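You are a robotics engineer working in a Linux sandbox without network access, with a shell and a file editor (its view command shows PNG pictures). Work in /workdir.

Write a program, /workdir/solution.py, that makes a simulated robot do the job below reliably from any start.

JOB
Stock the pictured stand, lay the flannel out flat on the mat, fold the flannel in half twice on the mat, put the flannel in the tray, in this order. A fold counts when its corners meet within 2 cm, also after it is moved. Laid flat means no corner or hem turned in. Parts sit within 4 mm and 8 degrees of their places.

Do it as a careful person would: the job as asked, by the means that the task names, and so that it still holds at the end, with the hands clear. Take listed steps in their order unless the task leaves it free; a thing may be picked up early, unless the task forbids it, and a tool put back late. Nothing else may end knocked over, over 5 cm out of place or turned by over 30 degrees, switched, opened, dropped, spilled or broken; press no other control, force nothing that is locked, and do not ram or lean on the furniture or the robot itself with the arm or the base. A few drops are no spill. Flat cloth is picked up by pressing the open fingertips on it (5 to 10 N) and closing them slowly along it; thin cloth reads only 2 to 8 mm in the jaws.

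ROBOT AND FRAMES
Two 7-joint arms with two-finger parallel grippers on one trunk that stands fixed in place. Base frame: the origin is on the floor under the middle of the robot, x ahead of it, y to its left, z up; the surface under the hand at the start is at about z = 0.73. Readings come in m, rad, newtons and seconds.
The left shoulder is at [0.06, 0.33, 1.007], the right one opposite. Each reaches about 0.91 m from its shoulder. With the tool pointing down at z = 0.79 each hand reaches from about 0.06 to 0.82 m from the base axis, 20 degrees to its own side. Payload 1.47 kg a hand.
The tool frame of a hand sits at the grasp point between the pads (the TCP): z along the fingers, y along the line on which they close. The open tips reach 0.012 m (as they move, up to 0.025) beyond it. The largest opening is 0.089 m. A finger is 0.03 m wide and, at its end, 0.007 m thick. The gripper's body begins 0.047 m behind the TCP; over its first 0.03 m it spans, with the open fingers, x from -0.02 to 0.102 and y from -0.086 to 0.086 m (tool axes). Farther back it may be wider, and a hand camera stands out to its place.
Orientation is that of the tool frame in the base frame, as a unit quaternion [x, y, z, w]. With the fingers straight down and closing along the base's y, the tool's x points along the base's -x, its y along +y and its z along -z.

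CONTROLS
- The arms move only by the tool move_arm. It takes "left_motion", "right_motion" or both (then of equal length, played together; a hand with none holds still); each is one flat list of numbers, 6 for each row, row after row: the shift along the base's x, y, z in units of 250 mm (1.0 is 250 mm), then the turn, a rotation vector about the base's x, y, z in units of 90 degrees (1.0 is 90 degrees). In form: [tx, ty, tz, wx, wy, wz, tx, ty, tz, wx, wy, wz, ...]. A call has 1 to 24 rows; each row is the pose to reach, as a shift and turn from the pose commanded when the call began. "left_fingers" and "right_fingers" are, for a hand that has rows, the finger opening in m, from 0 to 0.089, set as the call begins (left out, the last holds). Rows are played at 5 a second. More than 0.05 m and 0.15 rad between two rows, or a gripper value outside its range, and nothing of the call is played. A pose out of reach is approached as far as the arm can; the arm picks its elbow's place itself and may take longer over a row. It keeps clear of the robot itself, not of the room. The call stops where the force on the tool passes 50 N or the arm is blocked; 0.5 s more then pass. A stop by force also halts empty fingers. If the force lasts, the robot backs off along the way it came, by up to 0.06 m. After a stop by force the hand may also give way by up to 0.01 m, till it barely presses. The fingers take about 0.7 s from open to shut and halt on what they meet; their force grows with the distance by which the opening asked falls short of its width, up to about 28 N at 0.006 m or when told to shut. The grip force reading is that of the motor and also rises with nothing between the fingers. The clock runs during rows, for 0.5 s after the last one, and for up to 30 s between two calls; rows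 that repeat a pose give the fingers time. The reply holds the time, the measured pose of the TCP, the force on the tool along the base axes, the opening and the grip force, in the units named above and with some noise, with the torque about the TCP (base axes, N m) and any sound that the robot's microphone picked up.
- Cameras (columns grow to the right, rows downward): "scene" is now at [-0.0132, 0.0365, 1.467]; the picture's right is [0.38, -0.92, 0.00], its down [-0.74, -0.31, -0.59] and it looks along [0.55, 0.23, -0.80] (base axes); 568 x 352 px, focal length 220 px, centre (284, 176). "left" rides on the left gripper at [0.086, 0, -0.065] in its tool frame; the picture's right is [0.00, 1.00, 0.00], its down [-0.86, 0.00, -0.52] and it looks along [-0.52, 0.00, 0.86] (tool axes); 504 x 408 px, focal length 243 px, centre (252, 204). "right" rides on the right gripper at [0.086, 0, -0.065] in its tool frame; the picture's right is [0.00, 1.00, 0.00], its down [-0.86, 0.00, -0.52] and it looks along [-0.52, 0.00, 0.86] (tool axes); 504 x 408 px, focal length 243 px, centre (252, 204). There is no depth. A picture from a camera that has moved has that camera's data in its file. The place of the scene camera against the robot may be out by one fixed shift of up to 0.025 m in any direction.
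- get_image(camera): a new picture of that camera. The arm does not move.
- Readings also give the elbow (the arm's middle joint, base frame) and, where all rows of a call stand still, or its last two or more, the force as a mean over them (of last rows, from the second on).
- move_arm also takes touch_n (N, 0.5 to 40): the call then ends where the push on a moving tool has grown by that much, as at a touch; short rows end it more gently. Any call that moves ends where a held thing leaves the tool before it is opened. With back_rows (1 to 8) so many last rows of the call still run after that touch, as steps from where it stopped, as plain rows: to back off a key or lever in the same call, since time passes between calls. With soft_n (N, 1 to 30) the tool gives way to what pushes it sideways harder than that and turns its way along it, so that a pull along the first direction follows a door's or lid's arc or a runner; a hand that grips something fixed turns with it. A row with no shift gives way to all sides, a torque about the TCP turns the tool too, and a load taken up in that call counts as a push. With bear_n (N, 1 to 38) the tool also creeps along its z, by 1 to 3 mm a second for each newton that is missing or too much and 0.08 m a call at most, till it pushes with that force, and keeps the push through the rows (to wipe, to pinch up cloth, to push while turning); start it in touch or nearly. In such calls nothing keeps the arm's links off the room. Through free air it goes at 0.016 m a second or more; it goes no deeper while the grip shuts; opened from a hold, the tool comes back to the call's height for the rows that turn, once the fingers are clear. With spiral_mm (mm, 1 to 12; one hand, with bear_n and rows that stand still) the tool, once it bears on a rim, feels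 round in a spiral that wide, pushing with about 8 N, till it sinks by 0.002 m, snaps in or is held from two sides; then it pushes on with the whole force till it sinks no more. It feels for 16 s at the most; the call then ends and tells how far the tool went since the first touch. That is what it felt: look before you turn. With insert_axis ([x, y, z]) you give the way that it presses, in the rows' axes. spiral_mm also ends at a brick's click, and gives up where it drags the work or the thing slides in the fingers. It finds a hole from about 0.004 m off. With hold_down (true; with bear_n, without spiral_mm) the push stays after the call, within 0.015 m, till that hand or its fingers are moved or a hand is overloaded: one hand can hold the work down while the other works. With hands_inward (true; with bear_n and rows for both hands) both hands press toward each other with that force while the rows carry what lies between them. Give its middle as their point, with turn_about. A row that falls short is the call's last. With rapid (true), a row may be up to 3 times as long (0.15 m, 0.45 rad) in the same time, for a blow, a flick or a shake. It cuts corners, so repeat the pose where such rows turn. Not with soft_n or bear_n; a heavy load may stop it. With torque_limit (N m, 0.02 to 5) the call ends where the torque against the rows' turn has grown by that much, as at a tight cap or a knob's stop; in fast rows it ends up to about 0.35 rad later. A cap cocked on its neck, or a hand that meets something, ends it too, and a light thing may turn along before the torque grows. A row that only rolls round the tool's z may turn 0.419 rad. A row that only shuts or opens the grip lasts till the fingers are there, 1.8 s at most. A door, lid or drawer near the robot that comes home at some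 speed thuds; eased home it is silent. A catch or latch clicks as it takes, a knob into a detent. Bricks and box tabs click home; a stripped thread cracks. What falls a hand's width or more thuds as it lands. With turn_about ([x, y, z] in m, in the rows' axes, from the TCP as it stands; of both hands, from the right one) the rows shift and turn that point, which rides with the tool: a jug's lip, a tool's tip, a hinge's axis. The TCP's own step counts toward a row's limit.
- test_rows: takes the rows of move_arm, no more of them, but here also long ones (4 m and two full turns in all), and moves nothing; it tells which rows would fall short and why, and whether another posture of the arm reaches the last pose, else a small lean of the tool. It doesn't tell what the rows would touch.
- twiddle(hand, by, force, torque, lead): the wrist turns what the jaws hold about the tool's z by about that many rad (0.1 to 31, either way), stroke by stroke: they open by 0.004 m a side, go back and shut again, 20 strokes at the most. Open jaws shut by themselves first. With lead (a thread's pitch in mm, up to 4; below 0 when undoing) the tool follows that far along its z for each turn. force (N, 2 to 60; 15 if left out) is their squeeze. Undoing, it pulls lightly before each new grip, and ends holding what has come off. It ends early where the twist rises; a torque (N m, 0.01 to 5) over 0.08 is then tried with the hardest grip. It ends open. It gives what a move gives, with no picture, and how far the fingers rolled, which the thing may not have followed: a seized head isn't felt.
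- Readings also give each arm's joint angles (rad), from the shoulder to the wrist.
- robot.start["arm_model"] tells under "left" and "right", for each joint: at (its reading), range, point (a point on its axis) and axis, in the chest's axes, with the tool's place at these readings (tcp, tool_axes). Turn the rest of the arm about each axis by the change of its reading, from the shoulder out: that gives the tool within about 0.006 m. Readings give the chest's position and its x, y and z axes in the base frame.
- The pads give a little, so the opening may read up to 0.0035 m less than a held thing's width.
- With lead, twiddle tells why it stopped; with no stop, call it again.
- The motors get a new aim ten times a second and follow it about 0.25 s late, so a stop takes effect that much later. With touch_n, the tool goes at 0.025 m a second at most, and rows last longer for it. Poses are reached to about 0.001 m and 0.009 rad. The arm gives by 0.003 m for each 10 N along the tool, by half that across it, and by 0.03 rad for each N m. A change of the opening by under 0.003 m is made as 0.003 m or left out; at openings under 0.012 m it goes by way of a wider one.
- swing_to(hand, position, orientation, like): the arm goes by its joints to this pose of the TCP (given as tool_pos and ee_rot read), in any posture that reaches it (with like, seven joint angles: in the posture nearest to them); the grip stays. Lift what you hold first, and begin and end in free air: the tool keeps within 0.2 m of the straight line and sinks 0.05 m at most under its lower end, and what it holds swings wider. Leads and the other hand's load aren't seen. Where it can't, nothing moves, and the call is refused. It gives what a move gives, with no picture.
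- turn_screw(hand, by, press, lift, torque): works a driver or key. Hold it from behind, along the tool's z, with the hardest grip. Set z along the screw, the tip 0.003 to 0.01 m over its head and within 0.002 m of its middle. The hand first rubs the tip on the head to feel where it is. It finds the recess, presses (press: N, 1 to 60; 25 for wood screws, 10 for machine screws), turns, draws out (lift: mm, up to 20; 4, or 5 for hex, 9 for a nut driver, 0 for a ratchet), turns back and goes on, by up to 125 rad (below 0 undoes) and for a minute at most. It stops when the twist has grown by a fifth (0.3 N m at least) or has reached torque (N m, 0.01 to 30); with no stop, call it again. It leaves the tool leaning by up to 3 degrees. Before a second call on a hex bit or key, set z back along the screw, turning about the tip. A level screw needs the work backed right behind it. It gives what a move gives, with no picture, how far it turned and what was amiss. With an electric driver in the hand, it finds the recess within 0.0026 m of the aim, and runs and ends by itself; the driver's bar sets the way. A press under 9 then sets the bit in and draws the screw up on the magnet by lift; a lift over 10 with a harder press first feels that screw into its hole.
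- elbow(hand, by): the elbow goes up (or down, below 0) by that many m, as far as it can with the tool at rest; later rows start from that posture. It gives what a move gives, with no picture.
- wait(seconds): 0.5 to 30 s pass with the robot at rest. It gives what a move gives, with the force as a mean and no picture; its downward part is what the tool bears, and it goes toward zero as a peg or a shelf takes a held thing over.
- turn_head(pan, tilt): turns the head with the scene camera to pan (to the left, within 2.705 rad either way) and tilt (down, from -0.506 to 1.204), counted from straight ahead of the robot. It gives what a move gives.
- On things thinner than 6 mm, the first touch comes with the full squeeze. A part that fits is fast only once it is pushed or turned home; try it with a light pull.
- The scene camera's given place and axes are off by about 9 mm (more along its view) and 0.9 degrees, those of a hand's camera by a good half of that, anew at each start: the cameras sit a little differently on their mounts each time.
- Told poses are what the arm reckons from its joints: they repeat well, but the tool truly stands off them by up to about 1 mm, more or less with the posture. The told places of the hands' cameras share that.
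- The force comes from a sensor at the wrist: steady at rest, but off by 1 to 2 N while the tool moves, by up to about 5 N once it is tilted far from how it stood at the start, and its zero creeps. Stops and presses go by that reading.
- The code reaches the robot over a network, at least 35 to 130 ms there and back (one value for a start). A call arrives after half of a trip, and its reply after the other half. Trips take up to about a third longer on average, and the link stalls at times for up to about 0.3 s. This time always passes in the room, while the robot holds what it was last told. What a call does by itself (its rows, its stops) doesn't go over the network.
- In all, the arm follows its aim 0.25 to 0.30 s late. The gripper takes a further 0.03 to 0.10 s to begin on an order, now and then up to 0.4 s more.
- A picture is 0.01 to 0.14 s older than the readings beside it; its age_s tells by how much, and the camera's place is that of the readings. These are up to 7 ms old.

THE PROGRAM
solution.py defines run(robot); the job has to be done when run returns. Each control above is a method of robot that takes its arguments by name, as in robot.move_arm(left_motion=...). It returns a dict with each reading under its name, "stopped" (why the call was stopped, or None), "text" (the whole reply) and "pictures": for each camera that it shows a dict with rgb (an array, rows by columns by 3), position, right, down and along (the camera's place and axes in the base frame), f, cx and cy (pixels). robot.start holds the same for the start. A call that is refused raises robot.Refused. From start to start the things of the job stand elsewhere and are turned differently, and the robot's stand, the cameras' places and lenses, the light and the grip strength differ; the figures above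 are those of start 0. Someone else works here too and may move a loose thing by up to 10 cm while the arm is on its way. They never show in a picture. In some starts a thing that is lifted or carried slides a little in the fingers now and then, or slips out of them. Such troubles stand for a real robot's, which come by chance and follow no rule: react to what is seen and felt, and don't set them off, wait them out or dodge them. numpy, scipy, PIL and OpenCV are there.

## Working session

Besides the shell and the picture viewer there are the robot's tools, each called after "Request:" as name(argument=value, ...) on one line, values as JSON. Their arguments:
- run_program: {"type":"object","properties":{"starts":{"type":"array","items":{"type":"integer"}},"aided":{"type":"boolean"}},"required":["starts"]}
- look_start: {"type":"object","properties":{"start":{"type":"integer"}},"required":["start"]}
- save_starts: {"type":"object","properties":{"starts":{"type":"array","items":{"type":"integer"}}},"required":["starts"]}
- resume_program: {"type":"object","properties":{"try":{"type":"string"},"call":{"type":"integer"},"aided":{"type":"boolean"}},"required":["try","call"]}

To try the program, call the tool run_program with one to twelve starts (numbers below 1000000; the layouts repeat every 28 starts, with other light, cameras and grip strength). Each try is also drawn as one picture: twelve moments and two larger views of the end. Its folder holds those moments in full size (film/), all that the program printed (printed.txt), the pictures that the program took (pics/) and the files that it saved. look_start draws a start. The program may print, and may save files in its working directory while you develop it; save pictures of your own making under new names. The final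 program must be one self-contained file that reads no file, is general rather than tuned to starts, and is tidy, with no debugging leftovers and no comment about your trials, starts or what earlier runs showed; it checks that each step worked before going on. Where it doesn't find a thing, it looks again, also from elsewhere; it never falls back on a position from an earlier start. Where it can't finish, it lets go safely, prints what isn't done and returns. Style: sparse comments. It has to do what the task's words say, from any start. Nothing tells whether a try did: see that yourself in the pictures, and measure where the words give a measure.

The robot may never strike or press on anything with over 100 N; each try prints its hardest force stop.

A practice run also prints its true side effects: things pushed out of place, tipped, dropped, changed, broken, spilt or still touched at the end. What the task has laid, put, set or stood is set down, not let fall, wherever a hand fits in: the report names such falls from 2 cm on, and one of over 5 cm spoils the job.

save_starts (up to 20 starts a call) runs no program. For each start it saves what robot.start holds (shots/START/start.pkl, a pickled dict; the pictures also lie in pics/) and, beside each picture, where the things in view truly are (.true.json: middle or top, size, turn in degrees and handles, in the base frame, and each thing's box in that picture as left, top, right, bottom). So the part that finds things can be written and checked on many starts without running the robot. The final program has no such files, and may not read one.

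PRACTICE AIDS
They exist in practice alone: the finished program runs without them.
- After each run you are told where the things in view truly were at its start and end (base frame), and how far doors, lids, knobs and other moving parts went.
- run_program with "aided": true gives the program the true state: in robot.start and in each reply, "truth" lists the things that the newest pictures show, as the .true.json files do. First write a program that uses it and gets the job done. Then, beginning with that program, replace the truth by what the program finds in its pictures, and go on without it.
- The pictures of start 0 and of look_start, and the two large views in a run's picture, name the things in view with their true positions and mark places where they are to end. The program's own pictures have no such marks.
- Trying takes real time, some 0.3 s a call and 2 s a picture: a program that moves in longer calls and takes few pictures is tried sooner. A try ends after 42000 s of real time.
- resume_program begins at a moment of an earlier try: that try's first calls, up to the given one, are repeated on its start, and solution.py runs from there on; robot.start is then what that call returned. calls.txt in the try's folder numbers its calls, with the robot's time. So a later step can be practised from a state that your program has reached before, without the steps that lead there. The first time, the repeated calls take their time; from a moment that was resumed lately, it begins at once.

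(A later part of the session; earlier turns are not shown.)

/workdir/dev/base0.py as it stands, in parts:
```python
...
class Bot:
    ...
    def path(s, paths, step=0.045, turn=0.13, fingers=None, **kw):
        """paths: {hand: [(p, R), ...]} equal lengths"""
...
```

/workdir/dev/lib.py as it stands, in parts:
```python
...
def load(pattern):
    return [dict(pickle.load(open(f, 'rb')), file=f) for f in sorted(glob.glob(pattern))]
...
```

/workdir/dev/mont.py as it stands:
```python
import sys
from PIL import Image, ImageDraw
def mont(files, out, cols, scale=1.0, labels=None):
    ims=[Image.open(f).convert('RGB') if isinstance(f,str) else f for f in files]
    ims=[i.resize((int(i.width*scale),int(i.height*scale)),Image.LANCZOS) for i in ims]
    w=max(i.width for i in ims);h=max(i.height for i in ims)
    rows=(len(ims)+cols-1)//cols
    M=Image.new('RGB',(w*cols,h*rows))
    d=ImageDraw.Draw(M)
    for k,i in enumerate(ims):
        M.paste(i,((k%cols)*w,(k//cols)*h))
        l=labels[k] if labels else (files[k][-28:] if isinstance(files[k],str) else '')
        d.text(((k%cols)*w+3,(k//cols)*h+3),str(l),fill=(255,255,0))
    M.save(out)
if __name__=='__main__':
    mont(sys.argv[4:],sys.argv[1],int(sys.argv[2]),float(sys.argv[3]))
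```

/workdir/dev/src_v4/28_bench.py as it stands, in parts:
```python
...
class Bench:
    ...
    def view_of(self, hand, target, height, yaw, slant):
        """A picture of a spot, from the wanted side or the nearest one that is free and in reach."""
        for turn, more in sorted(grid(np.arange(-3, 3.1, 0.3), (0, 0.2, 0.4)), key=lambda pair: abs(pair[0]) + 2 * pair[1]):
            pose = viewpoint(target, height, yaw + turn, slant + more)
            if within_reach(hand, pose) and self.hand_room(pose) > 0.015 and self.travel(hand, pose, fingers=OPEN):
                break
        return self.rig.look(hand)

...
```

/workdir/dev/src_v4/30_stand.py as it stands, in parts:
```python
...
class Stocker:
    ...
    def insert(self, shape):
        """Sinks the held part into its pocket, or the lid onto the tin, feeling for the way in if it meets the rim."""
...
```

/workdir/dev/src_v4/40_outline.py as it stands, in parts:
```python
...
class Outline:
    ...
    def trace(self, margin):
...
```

View /workdir/view/a.png

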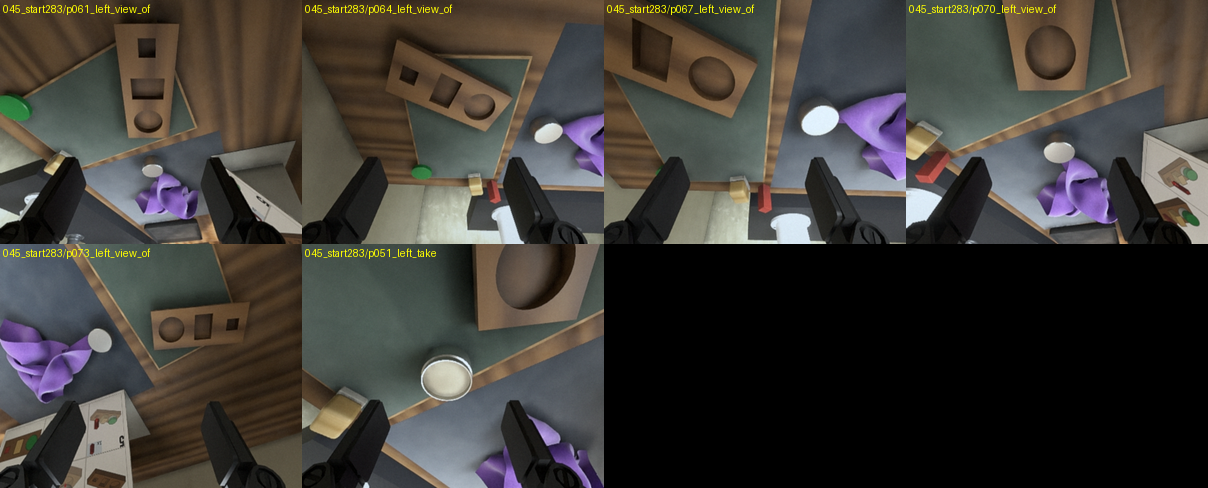

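```bash
cd /workdir; for r in 280 304 298 301 287 294; do echo == $r; awk '/STEP fold the flannel once -> 2/{f=1} f' runs/045_start$r/log.txt | cut -c1-230 | awk '/STEP fold the flannel again/{print; exit} 1' | grep -v "^!!\|^elbow\|unmoved\|^  shut"; done
```

```text
== 280
STEP fold the flannel once -> 2 t=586
plan 0.01 Spot(middle=array([0.4248, 0.1586]), way=array([-1.,  0.]), run_up=0.11) [(array([0.501 , 0.2785]), np.float64(-1.57)), (array([0.5012, 0.1081]), np.float64(-4.71))]
shut open 0.49 top 0.753 PAIRS 6 8 own 668,127,2 337,129,3 329,130,1 662,127,1 [] []
pinch True ['left'] [0.0022]
shut open 0.46 top 0.777 PAIRS 12 13 own 653,121,3 349,128,3 336,131,1 660,130,1 [array([0.5008, 0.2664, 0.7612])] [0.0022]
pinch True ['right'] [0.0022]
shut open 0.42 top 0.796 PAIRS 18 20 own 636,118,2 367,123,3 348,129,1 649,131,1 [array([0.5006, 0.2668, 0.7807])] [0.0022]
pinch True ['right'] [0.0041]
high open 0.1 top 0.954 ALL 36 own 644,66,64 609,63,70 619,66,44 623,73,46 [array([0.6185, 0.2294, 0.9191]), array([0.6185, 0.0862, 0.9204])] [0.0022, 0.0041]
down open 0.24 top 0.774 PAIRS 3 16 own 489,66,1 412,119,1 502,76,1 505,76,2 [array([0.3587, 0.2304, 0.7404]), array([0.3591, 0.087 , 0.7409])] [0.0019, 0.0041]
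outline 0.264 uneven 246.5 [0.1718 0.1837] open 0.26 top 0.767 PAIRS 3 16 own 490,66,1 412,119,1 503,76,1 506,76,2
STEP fold the flannel again -> 0 t=658
== 304
STEP fold the flannel once -> 2 t=849
plan 0.0 Spot(middle=array([0.3761, 0.1574]), way=array([-1.,  0.]), run_up=0.11) [(array([0.4518, 0.2886]), np.float64(-1.56)), (array([0.4532, 0.1177]), np.float64(-4.7))]
shut open 0.48 top 0.751 PAIRS 8 9 own 617,135,9 292,138,3 284,137,1 616,138,1 [] []
pinch True ['left'] [0.0036]
shut open 0.46 top 0.778 PAIRS 11 15 own 603,133,7 302,142,3 291,142,1 613,142,1 [array([0.4522, 0.277 , 0.7618])] [0.0036]
pinch True ['right'] [0.0024]
shut open 0.42 top 0.796 PAIRS 16 25 own 580,126,9 320,140,3 304,141,1 597,143,1 [array([0.452 , 0.2765, 0.7799])] [0.0036]
pinch True ['right'] [0.0036]
high open 0.08 top 0.953 ALL 60 own 619,64,77 559,63,72 575,66,44 595,72,51 [array([0.5695, 0.2282, 0.9192]), array([0.5699, 0.0858, 0.9188])] [0.0036, 0.0036]
down open 0.23 top 0.776 ALL 37 own 436,59,5 420,80,1 451,71,1 457,74,1 [array([0.3107, 0.2293, 0.7415]), array([0.3107, 0.086 , 0.742 ])] [0.0041, 0.0036]
outline 0.264 uneven 246.4 [0.1761 0.1821] open 0.26 top 0.767 ALL 37 own 439,59,10 421,80,1 453,72,1 458,74,1
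STEP fold the flannel again -> 0 t=921
== 298
STEP fold the flannel once -> 2 t=834
plan 0.01 Spot(middle=array([0.3896, 0.1827]), way=array([-1.,  0.]), run_up=0.11) [(array([0.4283, 0.377 ]), np.float64(-1.58)), (array([0.4276, 0.2066]), np.float64(-4.72))]
shut open 0.49 top 0.752 PAIRS 13 14 own 265,224,13 589,229,13 595,227,1 262,228,1 [] []
pinch True ['left'] [0.004]
shut open 0.45 top 0.778 PAIRS 12 14 own 278,225,12 573,226,13 581,225,1 274,228,1 [array([0.4284, 0.3654, 0.7623])] [0.004]
pinch True ['right'] [0.006]
high open 0.06 top 0.937 ALL 37 own 566,99,45 603,102,46 593,99,36 576,105,34 [array([0.5833, 0.2533, 0.9187]), array([0.5836, 0.111 , 0.9205])] [0.004, 0.006]
down open 0.24 top 0.758 ALL 19 own 460,96,1 469,104,16 478,101,3 473,106,2 [array([0.3234, 0.2543, 0.7412]), array([0.325 , 0.1122, 0.7417])] [0.0044, 0.006]
outline 0.261 uneven 247.5 [0.174  0.1741] open 0.26 top 0.748 ALL 20 own 460,96,1 470,104,17 478,101,3 473,106,2
STEP fold the flannel again -> 3 t=896
== 301
STEP fold the flannel once -> 2 t=764
plan 0.01 Spot(middle=array([0.3897, 0.1822]), way=array([-1.,  0.]), run_up=0.11) [(array([0.4497, 0.3263]), np.float64(-1.57)), (array([0.4504, 0.1566]), np.float64(-4.71))]
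shut open 0.49 top 0.75 PAIRS 2 18 own 612,173,3 612,172,1 283,174,1 292,173,17 [] []
pinch True ['left'] [0.0036]
shut open 0.45 top 0.776 PAIRS 2 20 own 602,173,3 602,172,1 296,172,1 306,172,18 [array([0.4503, 0.3146, 0.7617])] [0.0036]
pinch True ['right'] [0.006]
high open 0.07 top 0.937 ALL 36 own 594,97,43 593,99,39 585,96,37 560,97,54 [array([0.5836, 0.2532, 0.9197]), array([0.584 , 0.1115, 0.9212])] [0.0036, 0.006]
down open 0.24 top 0.757 ALL 18 own 474,99,6 477,100,4 475,99,3 460,95,1 [array([0.3238, 0.2534, 0.7398]), array([0.324 , 0.1116, 0.7412])] [0.004, 0.006]
outline 0.266 uneven 246.0 [0.174 0.174] open 0.26 top 0.748 ALL 18 own 475,99,6 477,100,4 476,99,3 460,95,1
STEP fold the flannel again -> 3 t=824
== 287
STEP fold the flannel once -> 2 t=756
plan 0.04 Spot(middle=array([0.3741, 0.2212]), way=array([-1.,  0.]), run_up=0.11) [(array([0.44  , 0.3536]), np.float64(-1.57)), (array([0.44  , 0.1832]), np.float64(-4.71))]
shut open 0.48 top 0.751 PAIRS 4 9 own 277,201,12 604,203,7 607,202,5 277,204,4 [] []
pinch True ['left'] [0.0036]
shut open 0.45 top 0.778 PAIRS 4 9 own 290,201,12 589,200,7 592,199,5 289,205,4 [array([0.4398, 0.3415, 0.7622])] [0.0036]
pinch True ['right'] [0.0068]
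high open 0.06 top 0.94 ALL 51 own 554,132,51 602,149,48 584,135,41 568,139,41 [array([0.5684, 0.2921, 0.9189]), array([0.5684, 0.1494, 0.9221])] [0.0036, 0.0064]
down open 0.24 top 0.758 ALL 17 own 448,136,1 458,140,14 462,138,11 458,145,1 [array([0.3086, 0.2926, 0.7408]), array([0.3087, 0.1501, 0.741 ])] [0.004, 0.0068]
outline 0.264 uneven 246.7 [0.1747 0.1752] open 0.26 top 0.748 ALL 18 own 448,137,1 459,141,15 462,139,11 458,145,1
STEP fold the flannel again -> 3 t=819
== 294
STEP fold the flannel once -> 2 t=518
plan 0.07 Spot(middle=array([0.3896, 0.233 ]), way=array([-1.,  0.]), run_up=0.11) [(array([0.4315, 0.363 ]), np.float64(-1.58)), (array([0.4297, 0.1938]), np.float64(-4.72))]
shut open 0.48 top 0.751 PAIRS 5 11 own 266,211,5 265,213,1 598,213,1 590,211,8 [] []
pinch True ['left'] [0.0044]
shut open 0.45 top 0.777 PAIRS 5 11 own 278,210,5 277,212,1 581,208,1 573,207,8 [array([0.4313, 0.3508, 0.7621])] [0.0044]
pinch True ['right'] [0.0047]
high open 0.07 top 0.943 ALL 26 own 578,140,51 589,145,45 592,148,41 603,145,56 [array([0.5833, 0.3031, 0.9191]), array([0.5838, 0.1621, 0.9243])] [0.0044, 0.0044]
down open 0.24 top 0.759 ALL 20 own 458,144,1 473,152,1 477,149,3 469,150,10 [array([0.3235, 0.3037, 0.7405]), array([0.3247, 0.1637, 0.7432])] [0.0044, 0.0047]
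outline 0.261 uneven 247.6 [0.1728 0.1754] open 0.26 top 0.747 ALL 21 own 457,144,1 472,152,1 477,149,3 469,149,10
STEP fold the flannel again -> 3 t=578
```

```bash
cd /workdir; ls runs/045_start280/*.pkl | awk -F/ '{print $3}' | awk -F_ '$1>="p375" && $1<="p450"' | tr '\n' ' '; echo; ls runs/045_start304/*.pkl | awk -F/ '{print $3}' | awk -F_ '$1>="p555" && $1<="p625"' | tr '\n' ' '; cat dev/pm.py dev/cu.py
```

```text
p375_left_dbgshut.pkl p376_right_dbgshut.pkl p379_left_dbghigh.pkl p380_right_dbghigh.pkl p383_left_dbgdown.pkl p384_right_dbgdown.pkl p391_left_view_of.pkl p399_left_take_both.pkl p400_right_take_both.pkl p408_left_dbgshut.pkl p417_right_dbgshut.pkl p426_right_dbgshut.pkl p429_left_dbghigh.pkl p430_right_dbghigh.pkl p433_left_dbgdown.pkl p434_right_dbgdown.pkl p442_left_view_of.pkl p445_left_take_tip.pkl p448_left_take_tip.pkl 
p557_left_dbghigh.pkl p558_right_dbghigh.pkl p561_left_dbgdown.pkl p562_right_dbgdown.pkl p569_left_view_of.pkl p578_left_take_both.pkl p579_right_take_both.pkl p587_left_dbgshut.pkl p596_right_dbgshut.pkl p605_right_dbgshut.pkl p608_left_dbghigh.pkl p609_right_dbghigh.pkl p612_left_dbgdown.pkl p613_right_dbgdown.pkl p621_left_view_of.pkl import sys,pickle
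from PIL import Image
sys.path.insert(0,'/workdir/dev')
from mont import mont
fs=sys.argv[3:]
mont([Image.fromarray(pickle.load(open(f,'rb'))['rgb']) for f in fs],'/workdir/view/a.png',int(sys.argv[1]),float(sys.argv[2]),[f.split('/',1)[1][:-4] for f in fs])
"""cu.py hand tags runs...: bright close-ups between the jaws"""
import pickle, cv2, numpy as np, glob, sys
rows=[]; tags=sys.argv[2].split(',')
for r in sys.argv[3:]:
    ims=[]
    for t in tags:
        fs=sorted(glob.glob('/workdir/runs/%s*/p*%s_dbg%s.pkl'%(r,sys.argv[1],t.split(':')[0]))); k=int(t.split(':')[1]) if ':' in t else 0
        im=pickle.load(open(fs[k],'rb'))['rgb'][170:330,190:314].astype(np.float32)/255 if len(fs)>k else np.zeros((160,124,3))
        im=(np.clip(im*1.3,0,1)**0.5*255).astype(np.uint8); w=min(240,1600//len(tags))
        im=cv2.resize(im,(w,int(w*1.3)),interpolation=cv2.INTER_CUBIC); cv2.putText(im,r+' '+t,(4,14),0,.45,(255,255,0),1); ims.append(im)
    rows.append(np.hstack(ims))
cv2.imwrite('/workdir/view/a.png',np.vstack(rows)[...,::-1])
```

```bash
cd /workdir; cat > dev/strip.py <<'E'
"""strip.py tagline runs...: the top view logged just before the first line that starts with tagline"""
import sys,glob,pickle,re,numpy as np,cv2
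from PIL import Image
sys.path.insert(0,'/workdir/dev')
from mont import mont
ims=[];lab=[]
for r in sys.argv[2:]:
    d='/workdir/runs/'+r
    L=open(d+'/trace.txt').read().split('\n')
    n=[int(l.split()[0]) for l in L if sys.argv[1] in l][0]
    f=sorted(f for f in glob.glob(d+'/p*view_of.pkl') if int(f.split('/p')[-1][:3])<n)[-1]
    ims.append(Image.fromarray(pickle.load(open(f,'rb'))['rgb'][:330]));lab.append(r)
mont(ims,'/workdir/view/a.png',3,1.0,lab)
E
python3 dev/strip.py "take_layers" 045_start280 045_start304 045_start298 045_start301 045_start287 045_start294
```

```text
(no output)
```

View /workdir/view/a.png

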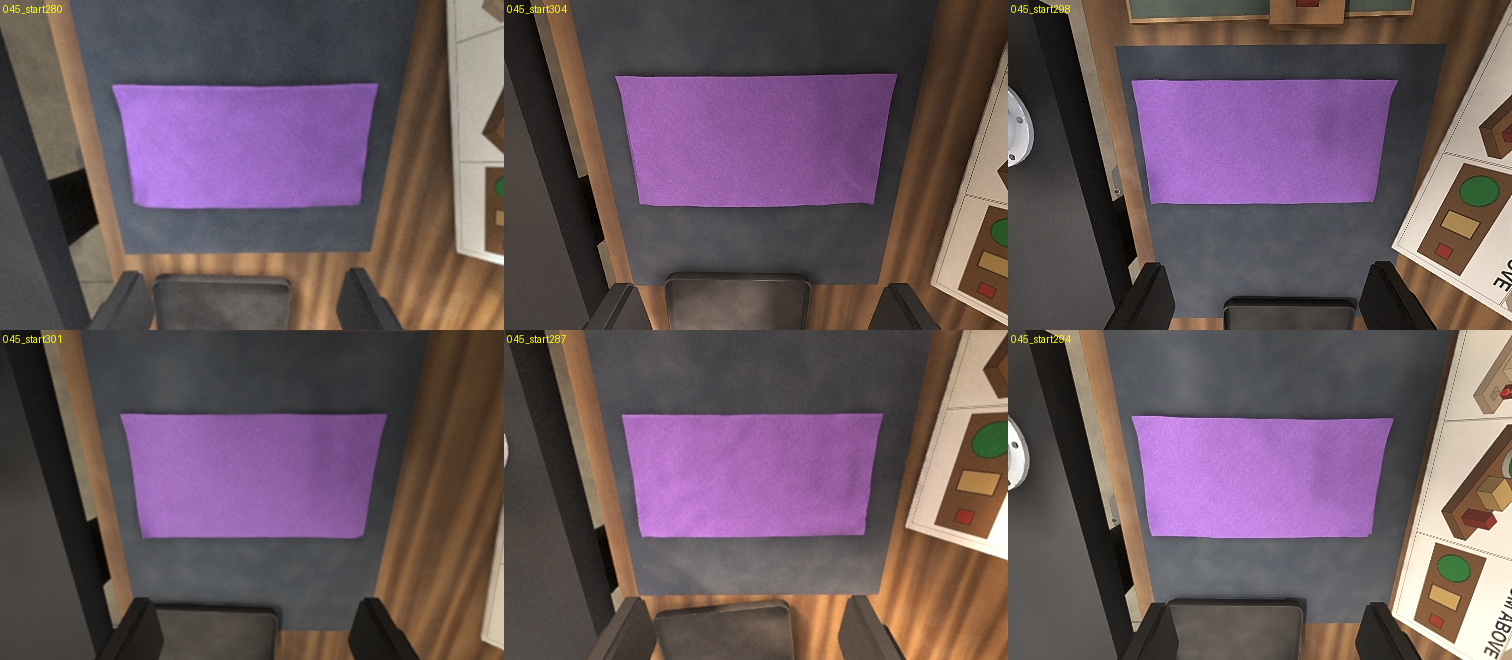

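```bash
cd /workdir; for r in 280 304 298 301 287 294; do grep "take_layers\|take_both" runs/045_start$r/trace.txt | awk -v r=$r '{print r, $0}' | grep -A40 "take_layers" | grep "take_layers" | grep -v get_image | cut -c1-175 | head -18; done; python3 - <<'E'
import glob,pickle,numpy as np,cv2,sys
rows=[]
for r in (280,304,298,301,287,294):
    d='/workdir/runs/045_start%d'%r
    L=open(d+'/trace.txt').read().split('\n')
    ns=[int(l.split()[0]) for l in L if 'take_layers' in l]
    fs=[f for f in sorted(glob.glob(d+'/p*_right_*.pkl')) if ns[0]-12<=int(f.split('/p')[-1][:3])<=ns[-1]+8][:5]
    ims=[]
    for f in fs:
        im=pickle.load(open(f,'rb'))['rgb'][120:340,152:352].astype(np.float32)/255
        im=(np.clip(im*1.3,0,1)**0.6*255).astype(np.uint8); im=cv2.resize(im,(240,264)); cv2.putText(im,str(r)+f.split('/')[-1][:-4],(2,12),0,.4,(255,255,0),1); ims.append(im)
    rows.append(np.hstack(ims+[np.zeros((264,240,3),np.uint8)]*(5-len(ims))))
cv2.imwrite('/workdir/view/a.png',np.vstack(rows)[...,::-1])
E
```

```text
280 410 take_layers<take_both<take_up move_arm t=613.4 {} | l [0.5007, 0.2664, 0.7867] F[0.48, -0.12, -0.4] g0.0022/28.3 J[0.5, 0.2, -0.4, 2.3, 0.2, 0.6, 1.6] 
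280 411 press<take_layers<take_both move_arm t=615.2 {} | r [0.501, 0.1251, 0.7624] F[0.0, 0.3, -0.3] g0.0414/0.0 J[1.1, 0.8, -0.4, 1.5, 0.3, 0.9, 2.2] 
280 413 close<take_layers<take_both move_arm t=618.4 {'right_fingers': 0.035, 'bear_n': 6} | r [0.5028, 0.126, 0.757] F[0.4, 1.0, 5.6] g0.0352/0.9 J[1.1, 0.8, -0.3, 1.5, 0.3, 
280 414 close<take_layers<take_both move_arm t=619.4 {'right_fingers': 0.028, 'bear_n': 6} | r [0.503, 0.126, 0.7574] F[-0.5, 0.7, 6.7] g0.0289/2.0 J[1.1, 0.8, -0.3, 1.5, 0.3,
280 415 close<take_layers<take_both move_arm t=620.5 {} | r [0.5007, 0.1245, 0.761] F[0.2, 0.5, -0.3] g0.0281/0.0 J[1.1, 0.8, -0.3, 1.5, 0.3, 0.9, 2.2] 
280 416 close<take_layers<take_both move_arm t=621.8 {'right_fingers': 0.0} | r [0.5007, 0.1247, 0.7612] F[0.2, 0.51, -0.16] g0.0022/27.5 J[1.1, 0.8, -0.3, 1.5, 0.3, 0.9, 2.2]
280 418 close<take_layers<take_both move_arm t=623.4 {} | r [0.5012, 0.1248, 0.7812] F[-0.1, 0.6, -0.5] g0.0022/27.6 J[1.1, 0.8, -0.4, 1.5, 0.3, 0.9, 2.2] 
280 419 take_layers<take_both<take_up move_arm t=625.0 {} | l [0.5007, 0.2667, 0.8063] F[0.27, -0.09, -0.5] g0.0022/27.7 J[0.5, 0.2, -0.4, 2.3, 0.1, 0.6, 1.6] 
280 420 take_layers<take_both<take_up move_arm t=626.9 {'right_fingers': 0.034} | r [0.5011, 0.1249, 0.7812] F[-0.23, 0.54, -0.42] g0.0337/0.1 J[1.1, 0.8, -0.4, 1.5, 0.3, 0.9,
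280 421 press<take_layers<take_both move_arm t=628.2 {} | r [0.5007, 0.1252, 0.7629] F[0.0, 0.4, -0.2] g0.0337/0.1 J[1.1, 0.8, -0.3, 1.5, 0.3, 0.9, 2.2] 
280 423 close<take_layers<take_both move_arm t=631.3 {'right_fingers': 0.028, 'bear_n': 6} | r [0.5027, 0.1261, 0.7575] F[-0.5, -0.3, 6.3] g0.0281/0.7 J[1.1, 0.8, -0.3, 1.5, 0
280 424 close<take_layers<take_both move_arm t=632.4 {} | r [0.5006, 0.1249, 0.7616] F[0.1, 0.2, -0.4] g0.0278/0.1 J[1.1, 0.8, -0.3, 1.5, 0.3, 0.9, 2.2] 
280 425 close<take_layers<take_both move_arm t=633.7 {'right_fingers': 0.0} | r [0.5007, 0.1249, 0.7616] F[0.15, 0.24, -0.36] g0.0041/28.7 J[1.1, 0.8, -0.3, 1.5, 0.3, 0.9, 2.2
280 427 close<take_layers<take_both move_arm t=635.3 {} | r [0.5009, 0.1254, 0.7822] F[0.0, 0.3, -0.6] g0.0041/28.0 J[1.1, 0.8, -0.4, 1.5, 0.3, 0.9, 2.2] 
304 589 take_layers<take_both<take_up move_arm t=877.3 {} | l [0.4522, 0.2769, 0.7874] F[-0.32, 0.25, -0.28] g0.0036/27.9 J[0.1, 0.1, 0.1, 2.5, -0.0, 0.5, 1.7] 
304 590 press<take_layers<take_both move_arm t=879.2 {} | r [0.4529, 0.1349, 0.7622] F[-0.1, -0.1, 0.9] g0.042/0.0 J[1.2, 0.8, -0.4, 1.6, 0.3, 0.8, 2.2] 
304 592 close<take_layers<take_both move_arm t=882.3 {'right_fingers': 0.035, 'bear_n': 6} | r [0.4541, 0.1358, 0.7571] F[0.3, -0.5, 6.0] g0.0348/1.5 J[1.2, 0.8, -0.4, 1.6, 0.
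304 593 close<take_layers<take_both move_arm t=883.4 {'right_fingers': 0.028, 'bear_n': 6} | r [0.4541, 0.1358, 0.7575] F[0.2, 0.3, 6.7] g0.0284/1.3 J[1.2, 0.8, -0.4, 1.6, 0.4
304 594 close<take_layers<take_both move_arm t=884.4 {} | r [0.4527, 0.1349, 0.762] F[-0.1, -0.2, 0.8] g0.0275/0.0 J[1.2, 0.8, -0.4, 1.6, 0.3, 0.8, 2.2] 
304 595 close<take_layers<take_both move_arm t=886.1 {'right_fingers': 0.0} | r [0.4526, 0.135, 0.7631] F[-0.08, -0.12, 0.77] g0.0024/27.7 J[1.2, 0.8, -0.4, 1.6, 0.3, 0.8, 2.2
304 597 close<take_layers<take_both move_arm t=887.7 {} | r [0.4532, 0.1347, 0.784] F[-0.3, -0.1, 0.7] g0.0024/28.2 J[1.2, 0.7, -0.4, 1.6, 0.3, 0.9, 2.2] 
304 598 take_layers<take_both<take_up move_arm t=889.4 {} | l [0.4519, 0.2766, 0.8054] F[-0.51, 0.47, -0.38] g0.0036/28.3 J[0.1, 0.1, 0.1, 2.5, 0.0, 0.6, 1.7] 
304 599 take_layers<take_both<take_up move_arm t=891.1 {'right_fingers': 0.034} | r [0.4528, 0.135, 0.784] F[0.04, 0.02, 0.73] g0.0337/0.1 J[1.2, 0.7, -0.4, 1.6, 0.3, 0.9, 2.2
304 600 press<take_layers<take_both move_arm t=892.3 {} | r [0.4534, 0.1339, 0.7624] F[0.0, -0.1, 0.8] g0.0337/0.1 J[1.2, 0.8, -0.4, 1.6, 0.3, 0.8, 2.2] 
304 602 close<take_layers<take_both move_arm t=895.5 {'right_fingers': 0.028, 'bear_n': 6} | r [0.4542, 0.1352, 0.7576] F[-0.7, -1.1, 7.0] g0.0281/0.7 J[1.2, 0.8, -0.4, 1.6, 0
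304 603 close<take_layers<take_both move_arm t=896.5 {} | r [0.4535, 0.134, 0.7627] F[0.0, 0.0, 0.6] g0.0275/0.0 J[1.2, 0.8, -0.4, 1.6, 0.3, 0.8, 2.2] 
304 604 close<take_layers<take_both move_arm t=897.6 {'right_fingers': 0.0} | r [0.4536, 0.134, 0.7628] F[0.01, -0.08, 0.78] g0.0036/27.8 J[1.2, 0.8, -0.4, 1.6, 0.3, 0.8, 2.2]
304 606 close<take_layers<take_both move_arm t=899.1 {} | r [0.4533, 0.1343, 0.7832] F[0.1, 0.0, 0.6] g0.0036/27.9 J[1.2, 0.7, -0.4, 1.6, 0.3, 0.9, 2.2] 
298 531 take_layers<take_both<take_up move_arm t=861.9 {} | l [0.4285, 0.3656, 0.7878] F[-0.44, -1.13, -0.1] g0.004/24.0 J[0.2, 0.0, -0.3, 2.6, 0.0, 0.5, 1.4] 
298 532 press<take_layers<take_both move_arm t=863.8 {} | r [0.4277, 0.2238, 0.7626] F[-0.3, -0.1, 0.0] g0.0416/0.1 J[1.2, 0.9, -0.3, 1.3, 0.3, 1.0, 2.4] 
298 534 close<take_layers<take_both move_arm t=867.1 {'right_fingers': 0.035, 'bear_n': 6} | r [0.429, 0.2251, 0.7571] F[-1.2, -1.0, 6.8] g0.0344/0.9 J[1.2, 1.0, -0.3, 1.3, 0.
298 535 close<take_layers<take_both move_arm t=868.2 {'right_fingers': 0.028, 'bear_n': 6} | r [0.4288, 0.225, 0.7576] F[-0.6, -0.4, 6.8] g0.028/0.7 J[1.2, 0.9, -0.3, 1.3, 0.3
298 536 close<take_layers<take_both move_arm t=869.3 {} | r [0.428, 0.2232, 0.7621] F[-0.4, 0.0, 0.0] g0.0272/0.1 J[1.2, 0.9, -0.3, 1.3, 0.3, 1.0, 2.4] 
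298 537 close<take_layers<take_both move_arm t=870.8 {'right_fingers': 0.0} | r [0.428, 0.2234, 0.7621] F[-0.37, -0.2, -0.02] g0.006/16.0 J[1.2, 0.9, -0.3, 1.3, 0.3, 1.0, 2.4]
298 539 close<take_layers<take_both move_arm t=872.5 {} | r [0.4276, 0.224, 0.7825] F[-0.1, -0.2, -0.3] g0.006/16.6 J[1.2, 0.9, -0.3, 1.2, 0.3, 1.0, 2.4] 
301 487 take_layers<take_both<take_up move_arm t=791.4 {} | l [0.4505, 0.3146, 0.7872] F[-0.4, -0.07, -0.29] g0.0036/28.1 J[0.3, 0.1, -0.3, 2.5, 0.0, 0.5, 1.6] 
301 488 press<take_layers<take_both move_arm t=793.2 {} | r [0.4508, 0.1741, 0.7625] F[-0.3, -0.6, -0.8] g0.042/0.1 J[0.9, 0.8, 0.0, 1.4, -0.0, 0.9, 2.5] 
301 490 close<take_layers<take_both move_arm t=796.6 {'right_fingers': 0.035, 'bear_n': 6} | r [0.4518, 0.1755, 0.7571] F[-0.3, -0.3, 6.6] g0.0331/1.3 J[0.9, 0.8, 0.0, 1.4, -0
301 491 close<take_layers<take_both move_arm t=797.6 {'right_fingers': 0.028, 'bear_n': 6} | r [0.4521, 0.1757, 0.7575] F[0.4, 0.1, 5.9] g0.0276/1.0 J[0.9, 0.8, 0.0, 1.4, -0.0
301 492 close<take_layers<take_both move_arm t=798.7 {} | r [0.4505, 0.1739, 0.7605] F[0.0, -0.5, -0.4] g0.0271/0.0 J[0.9, 0.8, 0.0, 1.4, -0.0, 0.9, 2.5] 
301 493 close<take_layers<take_both move_arm t=800.2 {'right_fingers': 0.0} | r [0.45, 0.1739, 0.7609] F[0.0, -0.21, -0.44] g0.006/20.6 J[0.9, 0.8, 0.0, 1.5, -0.0, 0.9, 2.5] 
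301 495 close<take_layers<take_both move_arm t=801.8 {} | r [0.4499, 0.1731, 0.7809] F[0.0, -0.4, -1.5] g0.006/20.9 J[0.9, 0.8, 0.0, 1.5, -0.0, 0.9, 2.5] 
287 504 take_layers<take_both<take_up move_arm t=782.7 {} | l [0.4396, 0.3416, 0.7877] F[0.06, 0.04, -0.09] g0.0036/27.8 J[0.2, 0.1, -0.3, 2.6, 0.0, 0.5, 1.5] 
287 505 press<take_layers<take_both move_arm t=784.6 {} | r [0.44, 0.1999, 0.7621] F[0.2, -0.2, 0.4] g0.0416/0.0 J[1.2, 0.9, -0.4, 1.3, 0.4, 1.0, 2.3] 
287 507 close<take_layers<take_both move_arm t=787.7 {'right_fingers': 0.035, 'bear_n': 6} | r [0.4408, 0.2021, 0.7574] F[0.7, 0.6, 5.9] g0.0324/1.2 J[1.2, 0.9, -0.4, 1.4, 0.4
287 508 close<take_layers<take_both move_arm t=788.7 {'right_fingers': 0.028, 'bear_n': 6} | r [0.4407, 0.202, 0.7576] F[0.1, -0.5, 7.2] g0.0256/1.4 J[1.2, 0.9, -0.4, 1.3, 0.4
287 509 close<take_layers<take_both move_arm t=789.8 {} | r [0.4403, 0.2006, 0.762] F[0.3, 0.0, 0.4] g0.0252/0.1 J[1.2, 0.9, -0.4, 1.3, 0.4, 0.9, 2.3] 
287 510 close<take_layers<take_both move_arm t=795.4 {'right_fingers': 0.0} | r [0.4401, 0.2006, 0.762] F[0.25, -0.02, 0.5] g0.0068/4.5 J[1.2, 0.9, -0.4, 1.4, 0.4, 0.9, 2.3] 
287 512 close<take_layers<take_both move_arm t=797.0 {} | r [0.4395, 0.2003, 0.7822] F[0.3, -0.3, 0.3] g0.0068/4.3 J[1.2, 0.9, -0.4, 1.3, 0.4, 1.0, 2.3] 
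294 353 take_layers<take_both<take_up move_arm t=544.5 {} | l [0.4313, 0.3509, 0.7877] F[0.41, 0.12, -0.05] g0.0044/20.8 J[0.7, 0.1, -0.7, 2.6, 0.1, 0.5, 1.4] 
294 354 press<take_layers<take_both move_arm t=546.3 {} | r [0.4291, 0.2109, 0.7625] F[0.4, -0.1, 0.2] g0.0416/0.1 J[0.7, 0.9, 0.4, 1.3, -0.4, 1.0, 2.8] 
294 356 close<take_layers<take_both move_arm t=549.4 {'right_fingers': 0.035, 'bear_n': 6} | r [0.4309, 0.2121, 0.7571] F[0.5, -0.4, 6.2] g0.0351/1.8 J[0.7, 0.9, 0.4, 1.3, -0.
294 357 close<take_layers<take_both move_arm t=550.4 {'right_fingers': 0.028, 'bear_n': 6} | r [0.4309, 0.2125, 0.7576] F[0.9, -1.0, 6.9] g0.0281/1.0 J[0.7, 0.9, 0.4, 1.3, -0.
294 358 close<take_layers<take_both move_arm t=551.4 {} | r [0.4287, 0.2103, 0.7609] F[0.5, -0.1, 0.0] g0.0273/0.1 J[0.7, 0.9, 0.4, 1.3, -0.4, 1.0, 2.7] 
294 359 close<take_layers<take_both move_arm t=552.7 {'right_fingers': 0.0} | r [0.4288, 0.2104, 0.7612] F[0.48, -0.12, -0.03] g0.0047/21.2 J[0.7, 0.9, 0.4, 1.3, -0.4, 1.0, 2.
294 361 close<take_layers<take_both move_arm t=554.2 {} | r [0.429, 0.2105, 0.7821] F[0.4, -0.3, -0.2] g0.0047/20.1 J[0.7, 0.9, 0.4, 1.3, -0.4, 1.0, 2.7] 
```

View /workdir/view/a.png

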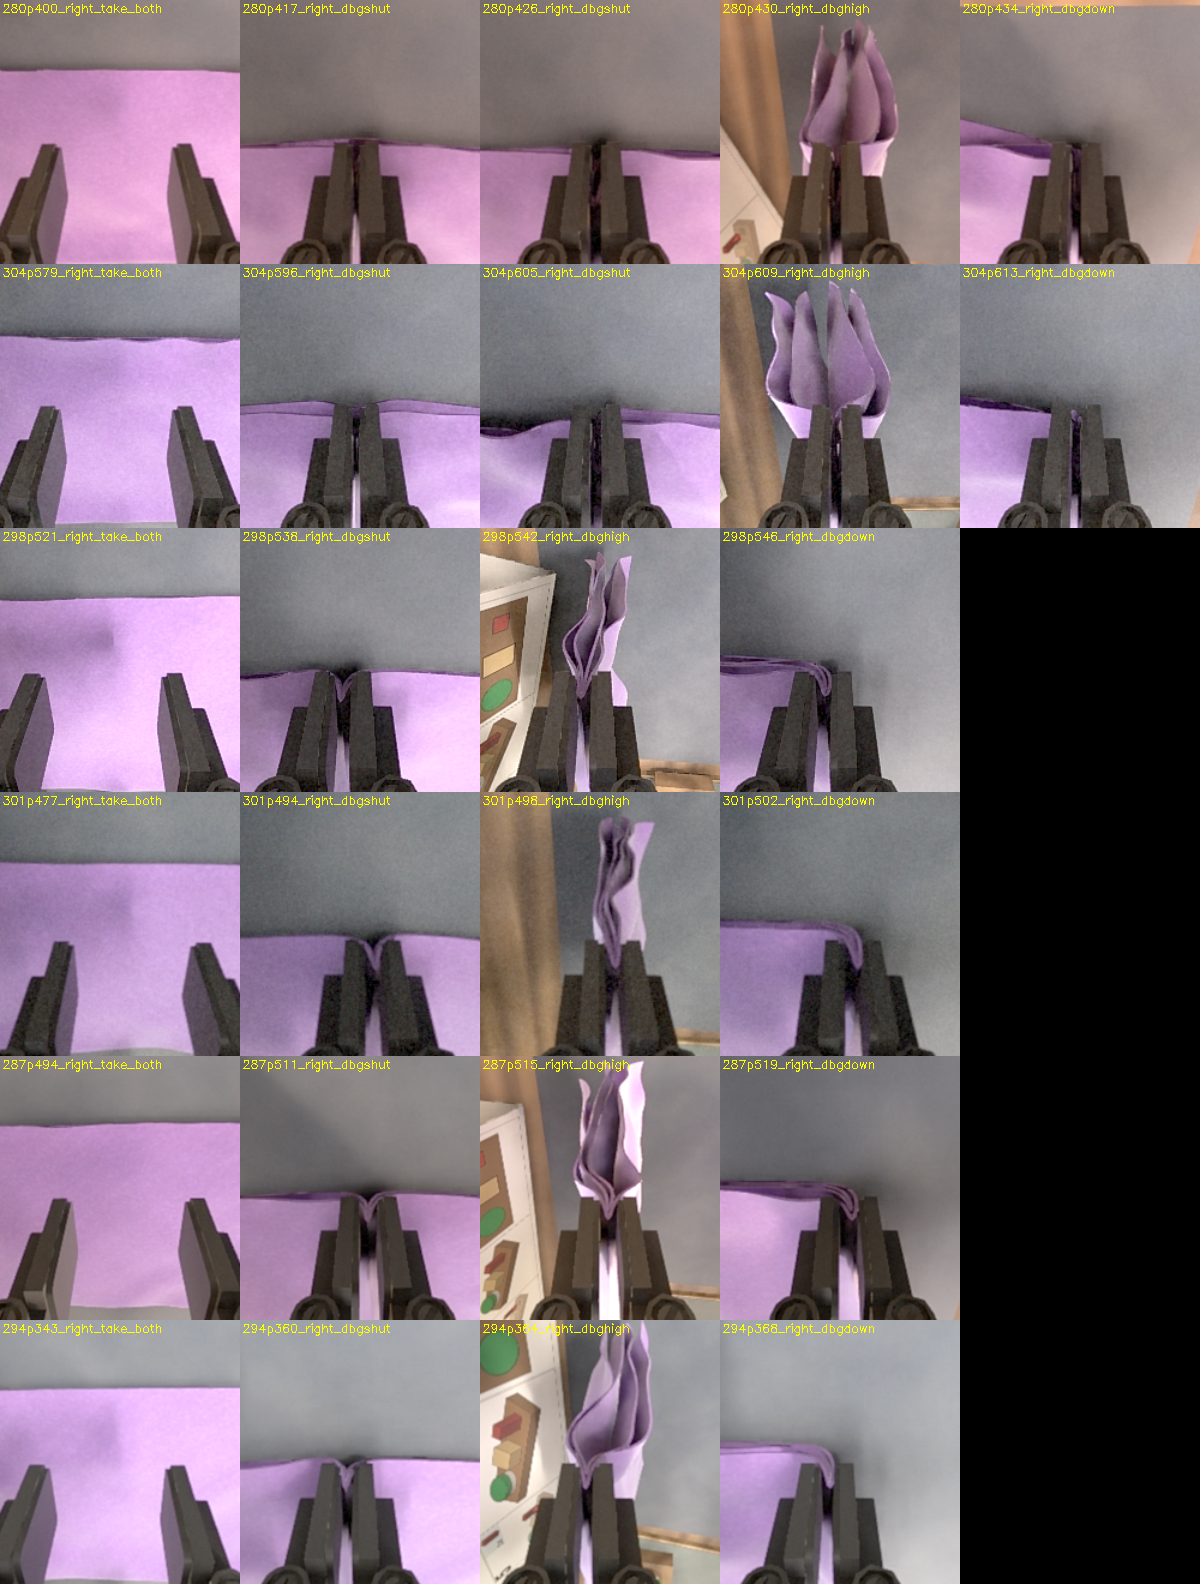

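```bash
cd /workdir; grep -H "^leaflet\|^pushed" runs/045*/log.txt runs/035*/log.txt | cut -c10-170; echo; sed -n 350,360p runs/045_start298/trace.txt | cut -c1-330; grep -n -B6 -A6 "^!! 356" runs/045_start298/log.txt | cut -c1-250
```

```text
start280/log.txt:leaflet 0.78 
start283/log.txt:leaflet 0.76 [[ 3.8 10.4 -0.5] t0.0/0 y0.1]
start283/log.txt:leaflet 0.55844307 [[  53.8 -129.6   -0.5] t0.0/0 y0.1] [ 0.7458 -0.0116  0.8625] -0.11999999999999955
start283/log.txt:pushed None [-1.4  0.7  2.3] [0.1 0.1 0.2]
start283/log.txt:leaflet 0.6558123 [[ 71.1 -85.7  -0.5] t0.0/0 y-0.2] [0.8461 0.0163 0.8625] -0.08999999999999952
start287/log.txt:leaflet 0.89 [[ 4.3  7.2 -0.5] t0.0/0 y0.6]
start290/log.txt:leaflet 0.89 [[ 2.7 -3.9 -0.5] t0.0/0 y-0.8]
start290/log.txt:leaflet 0.69204986 [[-2.3 -8.9 -0.5] t0.0/0 y-0.8] [0.7987 0.1671 0.8625] -0.23999999999999969
start290/log.txt:pushed None [-0.4 -0.4  0.2] [-1.2  0.   0.6]
start290/log.txt:leaflet 0.7642347 [[ -3.2 -20.6  -0.5] t0.0/0 y-0.9] [0.8408 0.1484 0.8625] -0.11999999999999955
start291/log.txt:leaflet 0.86 [[ 3.7  4.1 -0.5] t0.0/0 y-0.8]
start293/log.txt:leaflet 0.87 [[ 5.1  5.3 -0.5] t0.0/0 y-0.2]
start293/log.txt:leaflet 0.7361743 [[ 0.1  5.3 -0.5] t0.0/0 y-0.2] [0.7161 0.1063 0.8625] -0.08999999999999952
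start293/log.txt:pushed None [ 0.1  0.1 -0.4] [-1.   0.3  1.7]
start293/log.txt:leaflet 0.77346843 [[-1.5 -7.9 -0.5] t0.0/0 y-1.7] [0.7465 0.0921 0.8625] -0.029999999999999468
start294/log.txt:leaflet 0.86 [[ 4.5 -2.  -0.5] t0.0/0 y0.0]
start294/log.txt:leaflet 0.68854386 [[-0.5 10.1 -0.5] t0.0/0 y-1.7] [0.7265 0.2671 0.8625] -0.029999999999999468
start294/log.txt:pushed None [ 0.   0.2 -0.1] [-1.3 -0.6  0.7]
start294/log.txt:leaflet 0.7734183 [[-0.5 -3.9 -0.5] t0.0/0 y-1.7] [0.7565 0.2521 0.8625] -0.029999999999999468
start298/log.txt:leaflet 0.85 [[ 4.7  5.1 -0.5] t0.0/0 y-0.8]
start298/log.txt:leaflet 0.74381596 [[-0.3  0.1 -0.5] t0.0/0 y-0.8] [0.7787 0.3121 0.8625] -0.23999999999999969
start299/log.txt:leaflet 0.85 [[ 3.9 -0.3 -0.5] t0.0/0 y0.7]
start301/log.txt:leaflet 0.83 [[ 6.  -8.3 -0.5] t0.0/0 y-0.5]
start301/log.txt:leaflet 0.67728025 [[  96.7 -126.1   -0.5] t0.0/0 y-2.2] [0.8887 0.0229 0.8625] 0.24000000000000074
start301/log.txt:pushed stopped in row 1 (left hand): the force on the tool changed by as much as was asked; the commanded pose now lies on the row's line, as fa
start301/log.txt:leaflet 0.81958866 [[ 10.4 -26.9  -0.5] t0.0/0 y0.0] [0.9244 0.1601 0.8625] 0.21000000000000074
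start304/log.txt:leaflet 0.83 [[ 8.5 -6.1 -0.5] t0.0/0 y-0.3]
start304/log.txt:leaflet 0.6674901 [[  73.5 -119.    -0.5] t0.0/0 y-2.0] [0.8065 0.07   0.8625] 5.551115123125783e-16
start304/log.txt:pushed None [-2.2  0.6  3.1] [ 0.1 -0.6  0.8]
start304/log.txt:leaflet 0.583615 [[   0.5 -110.9   -0.5] t0.0/0 y-1.7] [0.8365 0.0771 0.8625] -0.029999999999999468
start307/log.txt:leaflet 0.87 [[ 2.  -4.3 -0.5] t0.0/0 y0.5]
start307/log.txt:leaflet 0.6723758 [[  2.7 -12.1  -0.5] t0.0/0 y-1.2] [0.7087 0.1129 0.8625] 0.24000000000000074
start307/log.txt:pushed None [0.3 0.3 0.5] [-0.5  0.   0. ]
start307/log.txt:leaflet 0.7507858 [[  3.8 -19.4  -0.5] t0.0/0 y-1.1] [0.7608 0.1166 0.8625] 0.12000000000000065
start56/log.txt:leaflet 0.68 
start57/log.txt:leaflet 0.58 [[ 8.4 -3.9 -0.5] t0.0/0 y1.0]
start59/log.txt:leaflet 0.89 [[ 3.8  5.4 -0.5] t0.0/0 y0.1]
start59/log.txt:leaflet 0.7488146 [[-1.2  5.4 -0.5] t0.0/0 y0.1] [0.6908 0.1234 0.8625] -0.11999999999999955
start59/log.txt:pushed None [-0.3  0.4  0.3] [-0.9  1.   1.4]
start59/log.txt:leaflet 0.8097269 [[-0.5 -4.9 -0.5] t0.0/0 y0.3] [0.7265 0.1121 0.8625] -0.029999999999999468
start60/log.txt:leaflet 0.86 
start61/log.txt:leaflet 0.45 [[ 5.3 -1.3 -0.5] t0.0/0 y0.1]
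start64/log.txt:leaflet 0.83 [[ 3.8 -2.6 -0.5] t0.0/0 y0.1]
start65/log.txt:leaflet 0.88 [[ 1.   2.7 -0.5] t0.0/0 y0.5]
start65/log.txt:leaflet 0.66576636 [[-3.3 -5.1 -0.5] t0.0/0 y-1.2] [0.7237 0.0829 0.8625] 0.24000000000000074
start65/log.txt:pushed None [-1.2  0.2  1.2] [-0.1 -0.3 -0.1]
start65/log.txt:leaflet 0.75190544 [[  1.8 -16.4  -0.5] t0.0/0 y-1.1] [0.7758 0.0816 0.8625] 0.12000000000000065
start66/log.txt:leaflet 0.92 [[ 2.7  1.1 -0.5] t0.0/0 y-0.8]
start66/log.txt:leaflet 0.66211843 [[-2.3 -8.9 -0.5] t0.0/0 y-0.8] [0.7987 0.1671 0.8625] -0.23999999999999969
start66/log.txt:pushed None [0.3 0.  0. ] [-0.7 -0.5  0.8]
start66/log.txt:leaflet 0.74899465 [[ -2.9 -18.7  -0.5] t0.0/0 y-0.2] [0.8411 0.1513 0.8625] -0.08999999999999952
start67/log.txt:leaflet 0.87 [[ 3.7 -0.9 -0.5] t0.0/0 y-0.8]
start69/log.txt:leaflet 0.84 [[ 0.1 -4.7 -0.5] t0.0/0 y-0.2]
start69/log.txt:leaflet 0.6665767 [[  60.1 -124.7   -0.5] t0.0/0 y-0.2] [ 0.7761 -0.0237  0.8625] -0.08999999999999952
start69/log.txt:pushed None [-1.9  0.1  2.9] [-0.1 -0.2  0.4]
start69/log.txt:leaflet 0.6175886 [[ -8.9 -95.7  -0.5] t0.0/0 y-0.2] [ 0.7961 -0.0087  0.8625] -0.08999999999999952
start70/log.txt:leaflet 0.82 [[ 4.5 -2.  -0.5] t0.0/0 y0.0]
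start74/log.txt:leaflet 0.64 [[ 4.7 -4.9 -0.5] t0.0/0 y-0.8]
start74/log.txt:leaflet 0.5237448 [[ -5.3 -24.9  -0.5] t0.0/0 y-0.8] [0.7737 0.2871 0.8625] -0.23999999999999969

350 tilt_down<take_tip<take_hem move_arm t=535.8 {} | l [0.325, 0.4208, 0.7622] F[0.3, 1.7, 1.7] g0.0444/0.0 J[-0.1, -0.2, -0.2, 3.0, 0.3, 0.1, 0.8] 
351 <genexpr><bear<tilt_down move_arm t=537.9 {'bear_n': 6} | l [0.3232, 0.4206, 0.7606] F[-2.22, 3.17, 5.09] g0.0456/2.3 J[-0.1, -0.2, -0.2, 3.0, 0.3, 0.1, 0.8] 
352 tilt_down<take_tip<take_hem move_arm t=539.0 {} | l [0.323, 0.4187, 0.7603] F[-0.1, -1.0, 0.3] g0.0436/0.0 J[0.1, -0.2, -0.4, 3.1, 0.5, 0.0, 0.7] 
353 <genexpr><bear<tilt_down move_arm t=541.2 {'bear_n': 6} | l [0.3253, 0.4184, 0.7553] F[-4.12, -1.09, 8.33] g0.044/0.1 J[0.3, -0.1, -0.5, 3.0, 0.6, 0.0, 0.6] 
354 close<take_tip<take_hem move_arm t=542.3 {'left_fingers': 0.036, 'bear_n': 6} | l [0.3263, 0.4179, 0.755] F[-6.9, -0.1, 11.1] g0.038/3.1 J[0.3, -0.1, -0.6, 3.0, 0.6, 0.0, 0.6] 
355 close<take_tip<take_hem move_arm t=543.8 {'left_fingers': 0.027999999999999997, 'bear_n': 6} | l [0.3324, 0.4172, 0.7576] F[0.7, 0.2, 1.0] g0.028/0.0 J[0.3, -0.1, -0.6, 3.0, 0.6, 0.0, 0.6] 
356 close<take_tip<take_hem move_arm t=544.8 {'left_fingers': 0.019999999999999997, 'bear_n': 6} | l [0.3334, 0.4179, 0.7548] F[-0.4, -0.2, 3.5] g0.022/0.0 J[0.3, -0.1, -0.5, 3.0, 0.6, 0.0, 0.6] ['stopped in row 1 (left hand): the force on the tool passed its limit at 79 N (the readings are from after the stop); the commanded po
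357 close<take_tip<take_hem move_arm t=546.4 {'left_fingers': 0.012, 'bear_n': 6} | l [0.3378, 0.4177, 0.7578] F[0.0, 0.4, 2.8] g0.012/0.1 J[0.3, -0.1, -0.5, 3.0, 0.6, 0.0, 0.6] 
358 close<take_tip<take_hem move_arm t=547.5 {'left_fingers': 0.0} | l [0.338, 0.4179, 0.758] F[-1.26, -0.41, 6.52] g0.0032/23.5 J[0.3, -0.1, -0.5, 3.0, 0.6, 0.0, 0.6] 
359 dbgshut<dbg_look<close get_image left 
360 close<take_tip<take_hem move_arm t=549.2 {} | l [0.3438, 0.4173, 0.7784] F[-0.4, -0.6, -0.9] g0.002/23.6 J[-0.2, -0.1, -0.1, 2.9, -0.0, 0.4, 1.2] 
120-STEP lay the flannel out flat -> 0 t=526
121-spot [-0.0328  0.0382] Spot(middle=array([0.4174, 0.2332]), way=array([-1.,  0.]), run_up=np.float64(0.054405952082331385))
122-choose 2.19 [('left', array([0.3154, 0.4344]), np.float64(-1.69), np.True_, 'c2[0, 0, 4]'), ('right', array([0.3248, 0.121 ]), np.float64(-4.46), np.True_, 'c1[-3, 3, 2]')]
123-near left [ 2.3201 -2.4   ] c2[-3, 2, 4]
124-  aloft left 9.5
125-  aloft left 2.5
126:!! 356 ['close', 'take_tip'] ['stopped in row 1 (left hand): the force on the tool passed its limit at 79 N (the readings are from after the stop); the commanded pose is now the measured one']
127-  shut [0.0032]
128-shut open 0.92 top 0.755  own 640,130,2 322,124,2 346,437,9 627,458,1 [] []
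129-pinch True ['left'] [0.002]
130-near right [-2.163  -2.9803] c1[-1, 6, 2]
131-  aloft right -0.6
132-  shut [0.0028]
```

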